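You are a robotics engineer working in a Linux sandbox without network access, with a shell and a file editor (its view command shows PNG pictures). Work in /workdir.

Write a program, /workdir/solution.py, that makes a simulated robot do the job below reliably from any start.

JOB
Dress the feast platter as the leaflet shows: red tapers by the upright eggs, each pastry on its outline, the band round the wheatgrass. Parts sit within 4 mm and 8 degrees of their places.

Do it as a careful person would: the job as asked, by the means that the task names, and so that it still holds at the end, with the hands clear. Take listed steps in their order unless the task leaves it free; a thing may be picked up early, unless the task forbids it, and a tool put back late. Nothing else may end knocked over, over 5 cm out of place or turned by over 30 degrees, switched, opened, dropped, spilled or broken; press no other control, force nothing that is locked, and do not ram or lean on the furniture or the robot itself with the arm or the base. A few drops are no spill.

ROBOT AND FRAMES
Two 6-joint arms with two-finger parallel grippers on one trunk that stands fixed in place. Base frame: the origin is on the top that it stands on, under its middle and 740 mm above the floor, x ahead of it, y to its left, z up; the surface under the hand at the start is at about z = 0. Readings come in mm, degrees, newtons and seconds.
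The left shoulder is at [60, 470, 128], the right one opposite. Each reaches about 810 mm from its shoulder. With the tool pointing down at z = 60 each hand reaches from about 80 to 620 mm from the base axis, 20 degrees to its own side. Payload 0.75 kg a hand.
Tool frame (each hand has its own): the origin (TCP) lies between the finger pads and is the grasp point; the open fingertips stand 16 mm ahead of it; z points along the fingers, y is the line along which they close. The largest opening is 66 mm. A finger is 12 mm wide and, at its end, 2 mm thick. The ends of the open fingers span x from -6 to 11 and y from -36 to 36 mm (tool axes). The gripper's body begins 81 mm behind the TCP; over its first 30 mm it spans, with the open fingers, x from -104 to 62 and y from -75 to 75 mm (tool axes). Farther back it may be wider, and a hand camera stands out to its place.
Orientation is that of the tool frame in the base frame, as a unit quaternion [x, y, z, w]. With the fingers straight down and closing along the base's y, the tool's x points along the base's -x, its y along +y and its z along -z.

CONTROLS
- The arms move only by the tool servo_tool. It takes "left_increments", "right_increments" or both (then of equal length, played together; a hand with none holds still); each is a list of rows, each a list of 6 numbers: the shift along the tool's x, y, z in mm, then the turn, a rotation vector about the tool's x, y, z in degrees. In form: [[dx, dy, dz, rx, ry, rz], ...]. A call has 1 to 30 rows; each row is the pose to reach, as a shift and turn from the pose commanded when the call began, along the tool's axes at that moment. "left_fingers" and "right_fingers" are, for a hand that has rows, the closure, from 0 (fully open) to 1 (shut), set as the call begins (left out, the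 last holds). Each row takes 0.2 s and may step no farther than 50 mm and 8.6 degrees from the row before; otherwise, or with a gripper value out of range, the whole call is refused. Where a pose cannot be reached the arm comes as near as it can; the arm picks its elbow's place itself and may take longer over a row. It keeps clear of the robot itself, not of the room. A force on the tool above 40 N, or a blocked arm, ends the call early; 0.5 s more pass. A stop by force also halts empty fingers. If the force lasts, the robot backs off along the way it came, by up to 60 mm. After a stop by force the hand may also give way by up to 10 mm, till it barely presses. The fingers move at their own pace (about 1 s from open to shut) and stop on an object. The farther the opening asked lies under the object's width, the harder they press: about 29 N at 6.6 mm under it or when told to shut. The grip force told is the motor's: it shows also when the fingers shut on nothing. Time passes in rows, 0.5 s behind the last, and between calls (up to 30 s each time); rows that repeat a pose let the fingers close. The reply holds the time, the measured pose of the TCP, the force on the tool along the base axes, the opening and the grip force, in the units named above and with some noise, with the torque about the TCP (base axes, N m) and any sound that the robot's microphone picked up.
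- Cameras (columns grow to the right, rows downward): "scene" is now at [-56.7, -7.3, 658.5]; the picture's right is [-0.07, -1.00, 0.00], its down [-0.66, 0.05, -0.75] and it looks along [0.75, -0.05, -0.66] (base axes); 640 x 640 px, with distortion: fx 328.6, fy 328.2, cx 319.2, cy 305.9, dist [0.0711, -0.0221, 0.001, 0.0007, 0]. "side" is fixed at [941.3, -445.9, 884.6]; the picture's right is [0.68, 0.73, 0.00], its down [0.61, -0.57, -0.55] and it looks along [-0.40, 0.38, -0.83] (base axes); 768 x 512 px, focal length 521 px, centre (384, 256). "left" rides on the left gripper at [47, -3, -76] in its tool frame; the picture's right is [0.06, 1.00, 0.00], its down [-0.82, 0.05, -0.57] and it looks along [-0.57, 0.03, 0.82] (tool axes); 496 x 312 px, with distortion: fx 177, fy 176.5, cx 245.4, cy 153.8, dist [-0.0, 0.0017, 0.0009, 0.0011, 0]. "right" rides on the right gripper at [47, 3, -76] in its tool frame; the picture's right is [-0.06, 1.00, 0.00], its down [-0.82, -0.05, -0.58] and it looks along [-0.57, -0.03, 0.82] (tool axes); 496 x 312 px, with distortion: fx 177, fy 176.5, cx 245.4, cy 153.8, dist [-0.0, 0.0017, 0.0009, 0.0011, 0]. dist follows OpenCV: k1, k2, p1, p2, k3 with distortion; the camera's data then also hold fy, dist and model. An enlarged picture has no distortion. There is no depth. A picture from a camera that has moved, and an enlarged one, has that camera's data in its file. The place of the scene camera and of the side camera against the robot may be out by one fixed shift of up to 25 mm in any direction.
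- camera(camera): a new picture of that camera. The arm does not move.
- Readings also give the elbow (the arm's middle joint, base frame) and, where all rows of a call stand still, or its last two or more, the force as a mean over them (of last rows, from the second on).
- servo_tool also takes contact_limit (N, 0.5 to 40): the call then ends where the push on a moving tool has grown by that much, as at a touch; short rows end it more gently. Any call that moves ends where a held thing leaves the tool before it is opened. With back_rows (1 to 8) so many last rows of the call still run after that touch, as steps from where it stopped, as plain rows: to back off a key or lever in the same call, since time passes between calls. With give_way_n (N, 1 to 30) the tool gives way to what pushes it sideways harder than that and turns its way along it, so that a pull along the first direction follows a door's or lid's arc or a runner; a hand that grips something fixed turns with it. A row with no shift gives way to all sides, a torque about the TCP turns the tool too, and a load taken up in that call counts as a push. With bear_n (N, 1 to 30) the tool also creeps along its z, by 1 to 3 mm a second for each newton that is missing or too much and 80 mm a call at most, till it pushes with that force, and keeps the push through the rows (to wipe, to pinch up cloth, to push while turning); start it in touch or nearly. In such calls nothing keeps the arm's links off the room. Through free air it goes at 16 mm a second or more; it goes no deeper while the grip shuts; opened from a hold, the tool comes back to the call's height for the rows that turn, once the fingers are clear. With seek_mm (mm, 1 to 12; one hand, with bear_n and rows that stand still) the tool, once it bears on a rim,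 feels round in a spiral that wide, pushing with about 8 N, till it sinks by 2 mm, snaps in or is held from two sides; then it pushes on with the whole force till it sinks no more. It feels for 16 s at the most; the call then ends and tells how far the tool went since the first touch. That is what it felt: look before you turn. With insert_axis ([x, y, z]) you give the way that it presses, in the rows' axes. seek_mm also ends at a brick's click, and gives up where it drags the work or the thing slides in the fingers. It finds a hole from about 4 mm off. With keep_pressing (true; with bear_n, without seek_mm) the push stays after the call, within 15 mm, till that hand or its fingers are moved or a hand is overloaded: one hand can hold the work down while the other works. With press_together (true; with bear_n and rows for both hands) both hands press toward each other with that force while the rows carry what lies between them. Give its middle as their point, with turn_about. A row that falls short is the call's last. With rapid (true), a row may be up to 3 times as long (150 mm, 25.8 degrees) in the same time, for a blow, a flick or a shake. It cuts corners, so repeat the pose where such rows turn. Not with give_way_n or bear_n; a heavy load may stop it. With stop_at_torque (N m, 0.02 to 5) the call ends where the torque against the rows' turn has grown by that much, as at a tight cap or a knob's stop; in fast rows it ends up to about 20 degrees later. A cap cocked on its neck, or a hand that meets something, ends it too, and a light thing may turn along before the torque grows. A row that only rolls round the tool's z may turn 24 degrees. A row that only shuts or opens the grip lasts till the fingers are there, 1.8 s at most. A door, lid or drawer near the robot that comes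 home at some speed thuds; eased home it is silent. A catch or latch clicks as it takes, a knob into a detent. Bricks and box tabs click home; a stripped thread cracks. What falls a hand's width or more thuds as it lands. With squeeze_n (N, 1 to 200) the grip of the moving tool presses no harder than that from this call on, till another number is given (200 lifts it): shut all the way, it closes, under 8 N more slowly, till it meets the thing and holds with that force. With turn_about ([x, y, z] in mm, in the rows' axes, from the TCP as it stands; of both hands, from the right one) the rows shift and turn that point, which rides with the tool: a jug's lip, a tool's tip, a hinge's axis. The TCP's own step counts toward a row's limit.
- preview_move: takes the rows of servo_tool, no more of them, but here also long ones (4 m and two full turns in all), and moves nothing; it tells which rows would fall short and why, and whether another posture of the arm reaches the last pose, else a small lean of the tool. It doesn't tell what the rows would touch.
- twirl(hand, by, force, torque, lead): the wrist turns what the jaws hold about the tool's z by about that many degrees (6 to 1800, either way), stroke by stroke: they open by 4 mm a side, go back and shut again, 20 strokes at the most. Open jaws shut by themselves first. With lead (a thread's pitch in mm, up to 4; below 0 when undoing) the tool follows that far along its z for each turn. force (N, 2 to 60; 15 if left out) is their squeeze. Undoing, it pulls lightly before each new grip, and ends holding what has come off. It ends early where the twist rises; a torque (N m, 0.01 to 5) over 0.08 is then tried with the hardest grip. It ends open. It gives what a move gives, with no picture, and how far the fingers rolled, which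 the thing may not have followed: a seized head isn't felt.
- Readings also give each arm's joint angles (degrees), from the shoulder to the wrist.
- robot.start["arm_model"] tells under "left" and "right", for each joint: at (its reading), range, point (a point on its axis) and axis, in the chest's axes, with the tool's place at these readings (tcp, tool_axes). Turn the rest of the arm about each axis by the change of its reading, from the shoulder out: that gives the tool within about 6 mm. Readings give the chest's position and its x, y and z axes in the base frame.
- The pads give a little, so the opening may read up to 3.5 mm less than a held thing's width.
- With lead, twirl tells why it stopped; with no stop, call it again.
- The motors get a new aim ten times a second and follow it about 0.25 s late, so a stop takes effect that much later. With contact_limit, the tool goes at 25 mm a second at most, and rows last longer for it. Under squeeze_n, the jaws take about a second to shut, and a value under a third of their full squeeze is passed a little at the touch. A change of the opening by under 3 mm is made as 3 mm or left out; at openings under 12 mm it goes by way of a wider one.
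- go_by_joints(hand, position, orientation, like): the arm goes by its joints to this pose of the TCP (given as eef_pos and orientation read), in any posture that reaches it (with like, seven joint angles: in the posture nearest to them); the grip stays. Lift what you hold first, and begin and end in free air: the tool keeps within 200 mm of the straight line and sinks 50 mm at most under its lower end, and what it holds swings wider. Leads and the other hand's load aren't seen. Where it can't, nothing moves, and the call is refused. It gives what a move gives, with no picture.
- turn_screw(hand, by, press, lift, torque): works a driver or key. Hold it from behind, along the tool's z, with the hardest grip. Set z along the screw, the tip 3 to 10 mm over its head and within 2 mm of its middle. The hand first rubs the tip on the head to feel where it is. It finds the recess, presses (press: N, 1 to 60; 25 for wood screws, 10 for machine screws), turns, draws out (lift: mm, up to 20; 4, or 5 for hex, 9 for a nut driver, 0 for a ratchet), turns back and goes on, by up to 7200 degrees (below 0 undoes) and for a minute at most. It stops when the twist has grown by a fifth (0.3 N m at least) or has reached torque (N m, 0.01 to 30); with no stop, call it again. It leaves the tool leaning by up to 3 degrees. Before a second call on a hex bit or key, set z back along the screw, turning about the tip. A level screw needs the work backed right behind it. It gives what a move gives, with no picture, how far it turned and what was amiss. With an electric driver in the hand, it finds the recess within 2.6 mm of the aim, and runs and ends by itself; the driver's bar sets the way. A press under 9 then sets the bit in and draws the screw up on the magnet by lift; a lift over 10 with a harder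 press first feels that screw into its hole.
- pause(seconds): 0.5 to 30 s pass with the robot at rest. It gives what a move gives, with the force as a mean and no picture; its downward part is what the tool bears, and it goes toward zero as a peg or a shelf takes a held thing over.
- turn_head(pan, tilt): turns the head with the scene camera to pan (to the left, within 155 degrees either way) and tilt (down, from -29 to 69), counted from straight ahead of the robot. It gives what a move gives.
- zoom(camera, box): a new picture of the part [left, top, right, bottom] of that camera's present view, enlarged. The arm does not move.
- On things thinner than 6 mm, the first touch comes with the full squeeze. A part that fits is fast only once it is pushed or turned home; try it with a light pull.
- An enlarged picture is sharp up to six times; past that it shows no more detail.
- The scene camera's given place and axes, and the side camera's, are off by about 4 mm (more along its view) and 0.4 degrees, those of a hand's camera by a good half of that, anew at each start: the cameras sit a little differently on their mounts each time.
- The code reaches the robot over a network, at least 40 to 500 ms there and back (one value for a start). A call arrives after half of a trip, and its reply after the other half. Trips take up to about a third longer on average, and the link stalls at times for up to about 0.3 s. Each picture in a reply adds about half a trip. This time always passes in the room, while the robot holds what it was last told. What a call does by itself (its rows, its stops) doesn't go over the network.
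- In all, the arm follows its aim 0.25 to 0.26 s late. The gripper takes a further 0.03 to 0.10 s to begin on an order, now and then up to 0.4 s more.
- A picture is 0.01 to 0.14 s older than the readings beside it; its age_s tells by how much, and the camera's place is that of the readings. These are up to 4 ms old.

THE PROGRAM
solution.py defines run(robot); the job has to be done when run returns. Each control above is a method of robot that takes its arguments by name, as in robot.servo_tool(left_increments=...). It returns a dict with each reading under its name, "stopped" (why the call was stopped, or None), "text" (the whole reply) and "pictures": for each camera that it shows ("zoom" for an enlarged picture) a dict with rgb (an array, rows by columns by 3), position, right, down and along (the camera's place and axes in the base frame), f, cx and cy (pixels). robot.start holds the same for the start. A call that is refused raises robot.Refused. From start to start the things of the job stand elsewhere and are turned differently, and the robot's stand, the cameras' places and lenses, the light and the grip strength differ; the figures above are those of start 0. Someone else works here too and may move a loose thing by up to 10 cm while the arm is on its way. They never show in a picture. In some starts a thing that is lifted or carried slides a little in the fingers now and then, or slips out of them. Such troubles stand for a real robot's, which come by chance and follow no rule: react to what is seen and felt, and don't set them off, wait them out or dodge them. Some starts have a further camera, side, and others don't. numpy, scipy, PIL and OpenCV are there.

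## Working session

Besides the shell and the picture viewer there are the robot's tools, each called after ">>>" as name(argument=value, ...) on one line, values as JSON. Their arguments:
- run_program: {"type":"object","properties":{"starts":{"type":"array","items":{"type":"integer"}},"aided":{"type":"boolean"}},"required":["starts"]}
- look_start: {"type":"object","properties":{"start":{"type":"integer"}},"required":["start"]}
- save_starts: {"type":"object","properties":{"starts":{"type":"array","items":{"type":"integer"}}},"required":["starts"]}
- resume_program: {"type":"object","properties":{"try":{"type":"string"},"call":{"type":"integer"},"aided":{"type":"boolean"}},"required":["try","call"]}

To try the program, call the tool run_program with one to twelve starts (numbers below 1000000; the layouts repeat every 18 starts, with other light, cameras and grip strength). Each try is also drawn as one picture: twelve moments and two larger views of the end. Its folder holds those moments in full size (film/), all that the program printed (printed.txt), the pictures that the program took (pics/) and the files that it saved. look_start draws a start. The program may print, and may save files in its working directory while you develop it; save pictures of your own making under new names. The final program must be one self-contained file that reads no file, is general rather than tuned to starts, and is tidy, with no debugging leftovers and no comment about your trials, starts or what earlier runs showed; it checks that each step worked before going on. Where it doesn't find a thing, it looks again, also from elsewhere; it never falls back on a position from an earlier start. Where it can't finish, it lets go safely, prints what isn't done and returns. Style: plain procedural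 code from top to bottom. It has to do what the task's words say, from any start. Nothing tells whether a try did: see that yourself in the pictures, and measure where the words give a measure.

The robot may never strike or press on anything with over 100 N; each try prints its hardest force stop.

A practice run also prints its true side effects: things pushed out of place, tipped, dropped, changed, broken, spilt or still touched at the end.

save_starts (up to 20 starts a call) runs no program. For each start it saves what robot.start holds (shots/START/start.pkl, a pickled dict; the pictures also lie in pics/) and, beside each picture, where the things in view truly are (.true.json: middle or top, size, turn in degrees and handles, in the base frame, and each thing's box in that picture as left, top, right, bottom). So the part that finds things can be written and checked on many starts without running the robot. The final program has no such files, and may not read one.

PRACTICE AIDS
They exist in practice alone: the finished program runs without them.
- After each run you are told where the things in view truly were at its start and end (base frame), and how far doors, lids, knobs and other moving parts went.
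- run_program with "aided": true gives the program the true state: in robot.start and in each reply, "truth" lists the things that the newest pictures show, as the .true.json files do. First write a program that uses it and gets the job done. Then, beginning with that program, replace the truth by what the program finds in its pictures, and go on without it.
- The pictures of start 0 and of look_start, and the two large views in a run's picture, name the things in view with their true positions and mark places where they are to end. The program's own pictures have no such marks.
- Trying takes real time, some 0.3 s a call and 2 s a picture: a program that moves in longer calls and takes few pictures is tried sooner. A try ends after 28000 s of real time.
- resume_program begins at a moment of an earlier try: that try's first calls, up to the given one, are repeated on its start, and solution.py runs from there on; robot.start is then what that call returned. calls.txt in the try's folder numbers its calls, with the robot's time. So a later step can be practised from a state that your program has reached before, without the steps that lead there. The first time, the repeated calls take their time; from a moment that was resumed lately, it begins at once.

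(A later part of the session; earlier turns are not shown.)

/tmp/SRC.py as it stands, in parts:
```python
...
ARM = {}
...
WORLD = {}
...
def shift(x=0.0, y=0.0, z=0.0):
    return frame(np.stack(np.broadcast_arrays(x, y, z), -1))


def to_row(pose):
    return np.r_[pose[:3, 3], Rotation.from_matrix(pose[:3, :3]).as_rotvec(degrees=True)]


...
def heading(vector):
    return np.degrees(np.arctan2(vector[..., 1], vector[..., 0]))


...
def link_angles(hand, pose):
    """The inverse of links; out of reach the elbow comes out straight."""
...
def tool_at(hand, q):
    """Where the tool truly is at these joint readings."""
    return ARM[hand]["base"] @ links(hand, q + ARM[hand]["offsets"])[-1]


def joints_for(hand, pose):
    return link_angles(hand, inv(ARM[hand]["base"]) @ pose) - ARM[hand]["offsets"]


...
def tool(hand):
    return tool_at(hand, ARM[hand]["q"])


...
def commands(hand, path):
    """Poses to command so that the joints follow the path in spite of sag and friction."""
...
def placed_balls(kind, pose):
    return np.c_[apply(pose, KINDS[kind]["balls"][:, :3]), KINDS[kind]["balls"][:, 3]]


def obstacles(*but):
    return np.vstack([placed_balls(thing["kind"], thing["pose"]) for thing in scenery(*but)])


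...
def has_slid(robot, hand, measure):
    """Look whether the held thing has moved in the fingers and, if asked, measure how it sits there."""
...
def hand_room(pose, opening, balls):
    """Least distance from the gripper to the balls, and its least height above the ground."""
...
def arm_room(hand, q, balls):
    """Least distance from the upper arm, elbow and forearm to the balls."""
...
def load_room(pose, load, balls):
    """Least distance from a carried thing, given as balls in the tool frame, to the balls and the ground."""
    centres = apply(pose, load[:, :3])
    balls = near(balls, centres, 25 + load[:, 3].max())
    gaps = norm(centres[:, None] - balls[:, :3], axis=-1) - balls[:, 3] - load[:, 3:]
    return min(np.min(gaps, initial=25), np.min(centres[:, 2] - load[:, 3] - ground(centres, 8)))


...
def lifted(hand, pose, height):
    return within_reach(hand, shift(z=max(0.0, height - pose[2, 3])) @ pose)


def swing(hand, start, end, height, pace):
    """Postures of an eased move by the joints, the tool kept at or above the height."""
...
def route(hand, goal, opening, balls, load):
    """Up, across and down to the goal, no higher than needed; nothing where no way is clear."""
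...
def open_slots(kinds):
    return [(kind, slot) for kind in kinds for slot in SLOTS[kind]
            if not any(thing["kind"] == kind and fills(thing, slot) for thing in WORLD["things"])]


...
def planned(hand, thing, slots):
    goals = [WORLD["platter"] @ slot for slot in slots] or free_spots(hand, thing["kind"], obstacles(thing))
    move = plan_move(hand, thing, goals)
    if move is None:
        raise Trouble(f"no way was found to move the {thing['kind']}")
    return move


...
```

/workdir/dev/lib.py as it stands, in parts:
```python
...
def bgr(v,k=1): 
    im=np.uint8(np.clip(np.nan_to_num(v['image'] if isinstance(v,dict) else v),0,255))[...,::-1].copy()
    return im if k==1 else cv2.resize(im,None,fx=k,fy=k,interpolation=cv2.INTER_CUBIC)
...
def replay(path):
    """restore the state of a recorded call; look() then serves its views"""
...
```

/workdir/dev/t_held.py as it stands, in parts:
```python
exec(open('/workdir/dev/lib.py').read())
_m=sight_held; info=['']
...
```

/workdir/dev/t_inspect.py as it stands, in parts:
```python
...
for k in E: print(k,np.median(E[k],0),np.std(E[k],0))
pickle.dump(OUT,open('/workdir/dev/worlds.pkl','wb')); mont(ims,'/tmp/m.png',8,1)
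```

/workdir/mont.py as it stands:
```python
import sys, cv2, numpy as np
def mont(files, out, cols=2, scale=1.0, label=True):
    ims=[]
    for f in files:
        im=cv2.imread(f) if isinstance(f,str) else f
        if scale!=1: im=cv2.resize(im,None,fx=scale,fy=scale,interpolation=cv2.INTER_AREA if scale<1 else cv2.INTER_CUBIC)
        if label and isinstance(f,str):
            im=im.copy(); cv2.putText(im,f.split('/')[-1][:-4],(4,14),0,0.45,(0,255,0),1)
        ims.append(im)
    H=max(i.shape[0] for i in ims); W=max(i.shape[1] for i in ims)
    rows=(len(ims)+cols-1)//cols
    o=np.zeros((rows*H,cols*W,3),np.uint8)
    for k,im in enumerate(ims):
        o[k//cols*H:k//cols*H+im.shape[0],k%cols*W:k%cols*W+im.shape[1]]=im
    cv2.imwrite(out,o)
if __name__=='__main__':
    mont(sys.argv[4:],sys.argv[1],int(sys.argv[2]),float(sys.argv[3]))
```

```bash
cd /workdir && sed -n '/^ 669/,/^ 703/p' runs/014_start1/log.txt | cut -c1-170 | grep -v survey; echo; tail -75 runs/014_start0/log.txt | grep -v "^  \(File\|  \)" | grep -E "^ +[0-9]+/" | grep -v survey | tail -24 | cut -c1-170
```

```text
 669/263 1224s ADVANCE ('pakhlava',)
 669/263 1224s  plan pakhlava [558.5 270.8  10.1] ('lean 16 16 open 53.2 53.2 final 1', [[0.7, 0.5], [0.0, 0.0]])
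 671/264 1232s  inspect True change [-0.  -0.1  0.1  0.4  0.2  0.1] 
 671/264 1232s  plan pakhlava [558.6 270.8  10.1] ('lean 16 16 open 53.2 53.2 final 1', [[0.4, 0.5], [0.0, 0.0]])
 673/264 1235s   settle [-0.7  0.5 -0.8] n 0 F [-2.7  0.8  1.8]
 674/264 1236s   settle [ 0.  -0.1  0.7] n 0 F [ 2.9 -0.3  3. ]
 675/264 1240s   fingers {'left': (0.0, 33.3, 3.8)}
 678/266 1242s   held   l0.66/1.0 s0.69/0.8 gap 33.3 moved [-0.8  0.2  0.3] [ 0.2 -0.6  0.5] 
 678/266 1242s  plan pakhlava [556.3 271.3  42.7] ('lean 16 16 open None 53.2 final 1', [[0.0, 1.2], [0.0, 0.0]])
 682/269 1250s   held   l0.38/0.7 s0.49/0.3 l0.39/0.8 l0.38/0.8 s0.71/0.3 gap 33.3 moved [-0.5  0.4 -0.5] [ 0.2 -1.3  0.5] 
 685/269 1256s   settle [ 1.8 -2.8  6.4] n 2 F [-10.5  15.7  -0.4]
 685/269 1256s LET GO <run_path>.Trouble: something is in the way of the pakhlava
 685/269 1256s  plan pakhlava [434.9 -43.1  40.1] ('lean 16 14 open None 53.2 final 1', [[0.0, 0.6], [0.0, 0.0]])
 689/272 1263s   held   l0.73/1.0 s0.58/0.5 gap 33.3 moved [ 0.3 -0.2 -0.1] [ 0.1  0.1 -0.2] 
 691/272 1267s   settle [ 0.2  0.1 -0.7] n 1 F [-2.1 -0.2  1. ]
 692/273 1267s   held   l0.67/1.0 gap 33.3 moved [-0.  0. -0.] [ 0. -0.  0.] 
 692/273 1267s   lower 9 True [ 0.2  0.1 -0.7] 0.1 deg
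 693/273 1269s   settle [ 0.7 -0.6 -0.2] n 0 F [ 1.5 -1.5  2.8]
 694/274 1269s   held   l0.61/1.0 gap 33.3 moved [-0.  0.  0.] [-0.  0. -0.] 
 694/274 1269s   lower 1.5 True [ 0.7 -0.6 -0.2] 0.2 deg
 695/274 1271s   fingers {'left': (53.2, 53.1, 0.2)}
 697/274 1275s   fingers {'left': (61.1, 61.1, 0.1)}

 785/320 1425s   settle [-0.2  0.5 -0.8] n 2 F [-4.1 -0.5 -2.3]
 786/321 1425s   held   l0.67/1.0 gap 37.1 moved [-0.  0.  0.] [ 0. -0.  0.] 
 786/321 1425s   lower 9 True [-0.2  0.5 -0.8] 2.0 deg
 787/321 1426s   settle [ 0.3  0.4 -1.1] n 0 F [1.5 0.8 4.2]
 788/322 1426s   held   l0.69/0.9 gap 37.1 moved [ 0. -0. -0.] [-0.  0. -0.] 
 788/322 1426s   lower 1.5 True [ 0.3  0.4 -1.1] 0.2 deg
 789/322 1429s   fingers {'left': (66.0, 66.0, 0.1)}
 794/325 1436s ADVANCE ('shekerbura',)
 794/325 1436s  plan shekerbura [432.9 329.   10.1] ('lean 32 32 open 55 49 final 1', [[1.4, 1.7], [0.0, 0.0]])
 796/326 1441s  inspect True change [ 0.5 -0.5 -0.1 -0.1  0.   0.4] 
 796/326 1441s  plan shekerbura [433.6 328.7  10. ] ('lean 32 32 open 55 49 final 1', [[1.1, 1.7], [0.0, 0.0]])
 798/326 1444s   settle [ 0.9 -0.6  0.8] n 0 F [ 2.4 -0.2  2.8]
 800/326 1447s   settle [ 0.1 -0.5  1.1] n 1 F [ 0.6 -1.1  1.8]
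 801/326 1450s   fingers {'left': (0.0, 34.3, 4.3)}
 804/328 1452s   held   l0.39/1.0 s0.64/0.5 l0.42/1.0 l0.42/1.0 s0.64/0.5 gap 34.7 moved [ 0.7  0.5 -0.1] [ 0.2 -0.1 -0.2] 
 804/328 1452s  plan shekerbura [433.1 330.   45.9] ('lean 32 32 open None 49 final 1', [[0.0, 3.2], [0.0, 0.0]])
 809/331 1457s   held   l0.39/1.0 s0.80/0.5 l0.40/1.0 l0.38/1.0 s0.81/0.5 gap 34.7 moved [-0.4 -0.2  0.9] [ 0.1  0.5 -0.1] 
 814/331 1470s   settle [222.7 389.8 201.2] n 2 F [12.  -9.1 -0.1]
 814/331 1470s LET GO <run_path>.Trouble: something is in the way of the shekerbura
 814/331 1470s  plan shekerbura [428.  331.  203.1] ('lean 33 31 open None 55 final 1', [[0.0, 1.2], [0.0, 0.0]])
 819/334 1475s   held   l0.67/1.0 s0.47/0.5 gap 34.7 moved [-0.4 -0.  -0.5] [-0.   0.5 -0.3] 
 824/334 1495s   settle [ 293.7 -166.4  351.7] n 2 F [-12.8   9.   -3.1]
 824/334 1495s Traceback (most recent call last):
 824/334 1495s END
```

```bash
cd /workdir && ls runs/014_start0 | grep -v "^rec\|^state"; sed -n '804,826p' runs/014_start0/calls.txt | cut -c1-260; cat > /tmp/a.py <<'EOF'
exec(open('/workdir/dev/lib.py').read())
for p in sorted(glob.glob('runs/014_start0/rec*'))[-6:]:
    r=replay(p); a=ARM['left']; print(p[-24:],a['q'],a['angles'],to_row(tool('left'))[:3],to_row(a['sent'])[:3],link_angles('left',a['sent']))
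EOF
python3 /tmp/a.py
```

```text
calls.txt
film
film.png
log.txt
pics
printed.txt
solution.py
804 1452.6 s zoom
805 1456.0 s servo_tool
806 1456.9 s servo_tool
807 1457.0 s zoom
808 1457.4 s zoom
809 1457.7 s zoom
810 1459.0 s servo_tool
811 1460.3 s servo_tool
812 1465.1 s servo_tool
813 1467.2 s servo_tool
814 1470.1 s servo_tool
815 1473.6 s servo_tool
816 1474.7 s servo_tool
817 1474.9 s zoom
818 1475.3 s zoom
819 1475.5 s zoom
820 1480.2 s servo_tool
821 1486.8 s servo_tool
822 1491.5 s servo_tool
823 1492.4 s servo_tool
824 1495.2 s servo_tool
art0/rec0795_inspect.pkl [ 28.   34.9  75.4 -17.5  98.6 -32.3] [ 28.   35.   75.3 -17.5  98.6 -32.3] [439.3 322.3  66. ] [452.4 328.9  74.4] [ 28.1  34.5  74.8 -17.7  98.5 -32.2]
rt0/rec0802_has_slid.pkl [ 27.8  35.   75.4 -17.3  98.4 -32.3] [ 27.8  35.1  75.2 -17.4  98.4 -32.3] [440.1 322.8  64.6] [454.5 329.   85.9] [ 27.8  33.1  74.4 -17.6  98.7 -32. ]
rec0806_find_platter.pkl [ 27.8  30.6  52.6 -20.2 125.5 -38.4] [ 27.8  30.7  52.5 -20.2 125.5 -38.5] [435.6 323.7 222.7] [423.9 -60.5  65. ] [ 50.9  46.2  54.7  19.2  53.4 139.8]
rt0/rec0807_has_slid.pkl [ 27.8  30.6  52.6 -20.2 125.5 -38.4] [ 27.8  30.7  52.5 -20.2 125.5 -38.5] [435.6 323.7 222.7] [423.9 -60.5  65. ] [ 50.9  46.2  54.7  19.2  53.4 139.8]
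rec0816_find_platter.pkl [  27.8   50.5   13.5   29.9   60.6 -154.5] [  27.8   50.4   14.    30.1   60.4 -154.8] [624.4  65.5 314.5] [452.8 336.4  70.2] [ 15.6  37.7  69.6   6.8 103.9  13.3]
rt0/rec0817_has_slid.pkl [  27.8   50.5   13.5   29.9   60.6 -154.5] [  27.8   50.4   14.    30.1   60.4 -154.8] [624.4  65.5 314.5] [452.8 336.4  70.2] [ 15.6  37.7  69.6   6.8 103.9  13.3]
```

```bash
cd /workdir && cat > /tmp/a.py <<'EOF'
exec(open('/workdir/dev/lib.py').read())
r=replay('runs/014_start0/rec0802_has_slid.pkl'); h='left'; has_slid(None,h,True); t=ARM[h]['held']
sl=[s for k,s in open_slots(['shekerbura'])]
m=planned(h,t,sl); goal=shift(z=35)@m['put']
path=route(h,goal,ARM[h]['gap'],obstacles(),placed_balls(t['kind'],t['in_hand']))
poses,_,_=commands(h,path)
for q,p in list(zip(path,poses))[::2]: print(q,link_angles(h,p),p[:3,3])
print(len(path),ARM[h]['offsets'])
EOF
python3 /tmp/a.py
```

```text
[ 27.8  33.7  73.8 -17.4 101.1 -33.1] [ 27.8  31.7  73.  -17.7 101.4 -33.1] [453.2 329.6 105.5]
[ 27.8  31.6  69.7 -17.8 107.  -34.9] [ 27.8  29.6  68.9 -18.1 107.3 -34.9] [451.6 330.2 144.1]
[ 27.8  30.4  64.3 -18.5 113.3 -37. ] [ 27.8  28.4  63.5 -18.8 113.6 -37. ] [449.8 330.8 182.8]
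[ 27.8  30.3  57.2 -19.6 120.3 -39.5] [ 27.8  29.9  56.4 -19.9 120.5 -39.5] [450.1 330.2 209.8]
[ 27.8  31.6  47.4 -21.5 128.2 -42.9] [ 27.8  31.2  46.6 -21.7 128.4 -42.9] [449.  330.1 248.4]
[ 28.2  31.9  46.5 -21.  127.8 -39.6] [ 28.4  31.5  45.7 -20.8 127.7 -39.3] [451.1 322.6 247.6]
[ 29.1  32.6  44.5 -19.8 127.  -32.8] [ 29.2  32.2  43.7 -19.7 126.9 -32.5] [454.4 311.  247.6]
[ 30.   33.5  42.3 -18.5 126.2 -25.2] [ 30.1  33.   41.5 -18.4 126.1 -24.9] [457.7 297.8 247.7]
[ 31.1  34.5  39.8 -16.9 125.2 -16.4] [ 31.2  34.   39.  -16.8 125.1 -16.1] [461.1 282.  247.8]
[ 32.3  35.7  36.7 -15.  124.1  -6.2] [ 32.5  35.2  35.9 -14.9 124.   -5.9] [464.3 263.3 247.8]
[ 33.7  37.2  33.2 -12.7 122.8   5.7] [ 33.9  36.7  32.4 -12.6 122.7   6. ] [466.9 241.2 247.9]
[ 35.3  39.   29.2 -10.2 121.4  19. ] [ 35.4  38.5  28.4 -10.1 121.2  19.3] [468.7 215.8 248. ]
[ 37.   41.1  24.6  -7.3 119.8  33.7] [ 37.1  40.6  23.8  -7.2 119.7  34. ] [469.  187.6 248.1]
[ 38.8  40.3  26.   -4.2 115.2  49.3] [ 38.9  38.1  26.   -4.1 115.1  49.6] [461.1 162.9 258.6]
[ 40.5  40.3  26.   -1.2 111.   64.9] [ 40.7  38.2  26.   -1.1 110.9  65.2] [456.5 133.7 258.8]
[ 42.3  41.2  24.7   1.7 107.3  80. ] [ 42.4  40.6  23.9   1.8 107.2  80.3] [454.9 100.9 248.1]
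[ 43.9  41.5  24.6   4.3 103.2  94.2] [ 44.1  41.   24.6   4.5 103.   94.5] [447.9  73.5 243.8]
[ 45.4  41.4  25.5   6.7  98.8 106.9] [ 45.6  39.3  25.6   6.8  98.6 107.2] [438.2  50.8 259.7]
[ 46.8  42.5  24.3   8.8  95.8 118.2] [ 46.9  42.   23.5   8.9  95.6 118.5] [435.1  24.1 248.5]
[ 47.9  42.   26.2  10.6  91.7 127.7] [ 48.   39.8  26.2  10.8  91.6 128. ] [424.8   8.5 260.3]
[ 48.9  42.9  25.4  12.2  89.3 136.1] [ 49.   40.7  25.4  12.4  89.1 136.4] [419.2  -9.  260.6]
[ 49.8  43.7  24.7  13.6  87.1 143.6] [ 49.9  43.1  23.9  13.8  86.9 143.9] [416.6 -27.8 248.9]
[ 50.6  43.1  26.7  14.9  83.8 150.1] [ 50.8  40.9  26.7  15.1  83.7 150.4] [407.3 -37.1 261.1]
[ 50.6  41.5  32.4  15.1  79.8 149. ] [ 50.8  39.3  32.4  15.3  79.7 148.9] [408.6 -39.  247.4]
[ 50.6  40.3  40.   15.5  73.7 147.1] [ 50.8  38.1  40.   15.8  73.5 147.1] [411.3 -42.8 219.9]
[ 50.7  40.4  45.2  16.1  68.6 145.5] [ 50.8  39.8  45.2  16.3  68.5 145.5] [415.  -47.7 174.8]
[ 50.7  41.2  49.   16.7  64.2 144.1] [ 50.8  40.6  49.   16.9  64.  144. ] [417.2 -50.9 147.3]
[ 50.7  42.6  51.7  17.4  60.3 142.6] [ 50.8  42.   51.7  17.6  60.1 142.6] [419.4 -54.1 119.9]
[ 50.7  44.5  53.6  18.1  56.7 141.2] [ 50.8  43.9  53.6  18.4  56.5 141.2] [421.6 -57.3  92.4]
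[ 50.7  46.8  54.7  18.9  53.5 139.9] [ 50.9  46.2  54.7  19.2  53.4 139.8] [423.9 -60.5  65. ]
59 [-0.5  0.3 -0.2  0.9 -1.   1.5]
```

```bash
cd /workdir && cat >> /tmp/a.py <<'EOF'
start=tool(h); balls=obstacles(); load=placed_balls(t['kind'],t['in_hand']); op=ARM[h]['gap']
for height in (65,95,125,170,215):
    above, over = lifted(h, start, height), lifted(h, goal, height)
    across = swing(h, above, over, height, 30)
    R_=np.array([[*hand_room(tool_at(h,q),op,balls),arm_room(h,q,balls),load_room(tool_at(h,q),load,balls)] for q in across])
    print(height,R_.min(0),R_.argmin(0),len(across),tool_at(h,across[R_.min(1).argmin()])[:3,3])
print(WORLD['fixed'][0]['pose'][:3,3],heading(WORLD['fixed'][0]['pose'][:3,0]))
EOF
python3 /tmp/a.py | tail -6
```

```text
65 [-7.1 35.8  9.4 -8.4] [21  9 33 21] 34 [447.6  49.   65. ]
95 [17.4 65.6 10.7 13.8] [22  9 33 20] 34 [418.4 -66.6  95. ]
125 [25.  95.5 11.3 25. ] [ 0  9 33  0] 34 [418.4 -66.6 125. ]
170 [ 25.  140.3   9.7  25. ] [ 0  9 33  0] 34 [418.4 -66.6 170. ]
215 [ 25.  185.1  10.5  25. ] [ 0  9 33  0] 34 [411.  -57.1 215. ]
[292.3  64.5   0. ] 1.108174766662928
```

```bash
cd /workdir && cat > /tmp/a.py <<'EOF'
exec(open('/workdir/dev/lib.py').read())
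ims=[]
for n in ('0679_find_platter','0680_has_slid'):
    r=replay('runs/014_start1/rec%s.pkl'%n); h='left'
    ims+=[cv2.resize(bgr(v),None,fx=500/v['image'].shape[0],fy=500/v['image'].shape[0]) for v in r['views']]
t=ARM[h]['held']; balls=obstacles(); op=ARM[h]['gap']; load=placed_balls(t['kind'],t['in_hand'])
print(ARM[h]['q'],WORLD['platter'][:3,3],WORLD['fixed'][0]['pose'][:3,3],heading(WORLD['fixed'][0]['pose'][:3,0]))
for dz in (0,-20,-26,-34):
    T=shift(z=dz)@tool(h); q=joints_for(h,T); print(dz,q,hand_room(T,op,balls),arm_room(h,q,balls),load_room(T,load,balls))
cv2.imwrite('/tmp/m.png',np.hstack(ims))
EOF
ls runs/014_start1/rec06[78]*; python3 /tmp/a.py
```

```text
runs/014_start1/rec0670_inspect.pkl
runs/014_start1/rec0676_has_slid.pkl
runs/014_start1/rec0679_find_platter.pkl
runs/014_start1/rec0680_has_slid.pkl
runs/014_start1/rec0686_find_platter.pkl
runs/014_start1/rec0687_has_slid.pkl
[57.6 54.6 35.4 -9.8 76.4 29.3] [557.3 -41.8   5. ] [297.5  22.   -0. ] 9.55866214265569
0 [57.6 54.6 35.4 -9.8 76.4 29.3] (np.float64(23.67961778412381), np.float64(39.119044641770046)) 25.0 22.763090779111913
-20 [57.6 54.8 38.8 -9.9 72.8 29.7] (np.float64(19.97688664573978), np.float64(19.119044641770042)) 25.0 12.039567414251874
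-26 [57.6 55.  39.6 -9.9 71.8 29.9] (np.float64(18.974260496490594), np.float64(13.119044641770042)) 25.0 9.511681201413644
-34 [ 57.6  55.2  40.6 -10.   70.6  30.1] (np.float64(15.041734705222634), np.float64(5.119044641770042)) 25.0 2.6835486928261156
```

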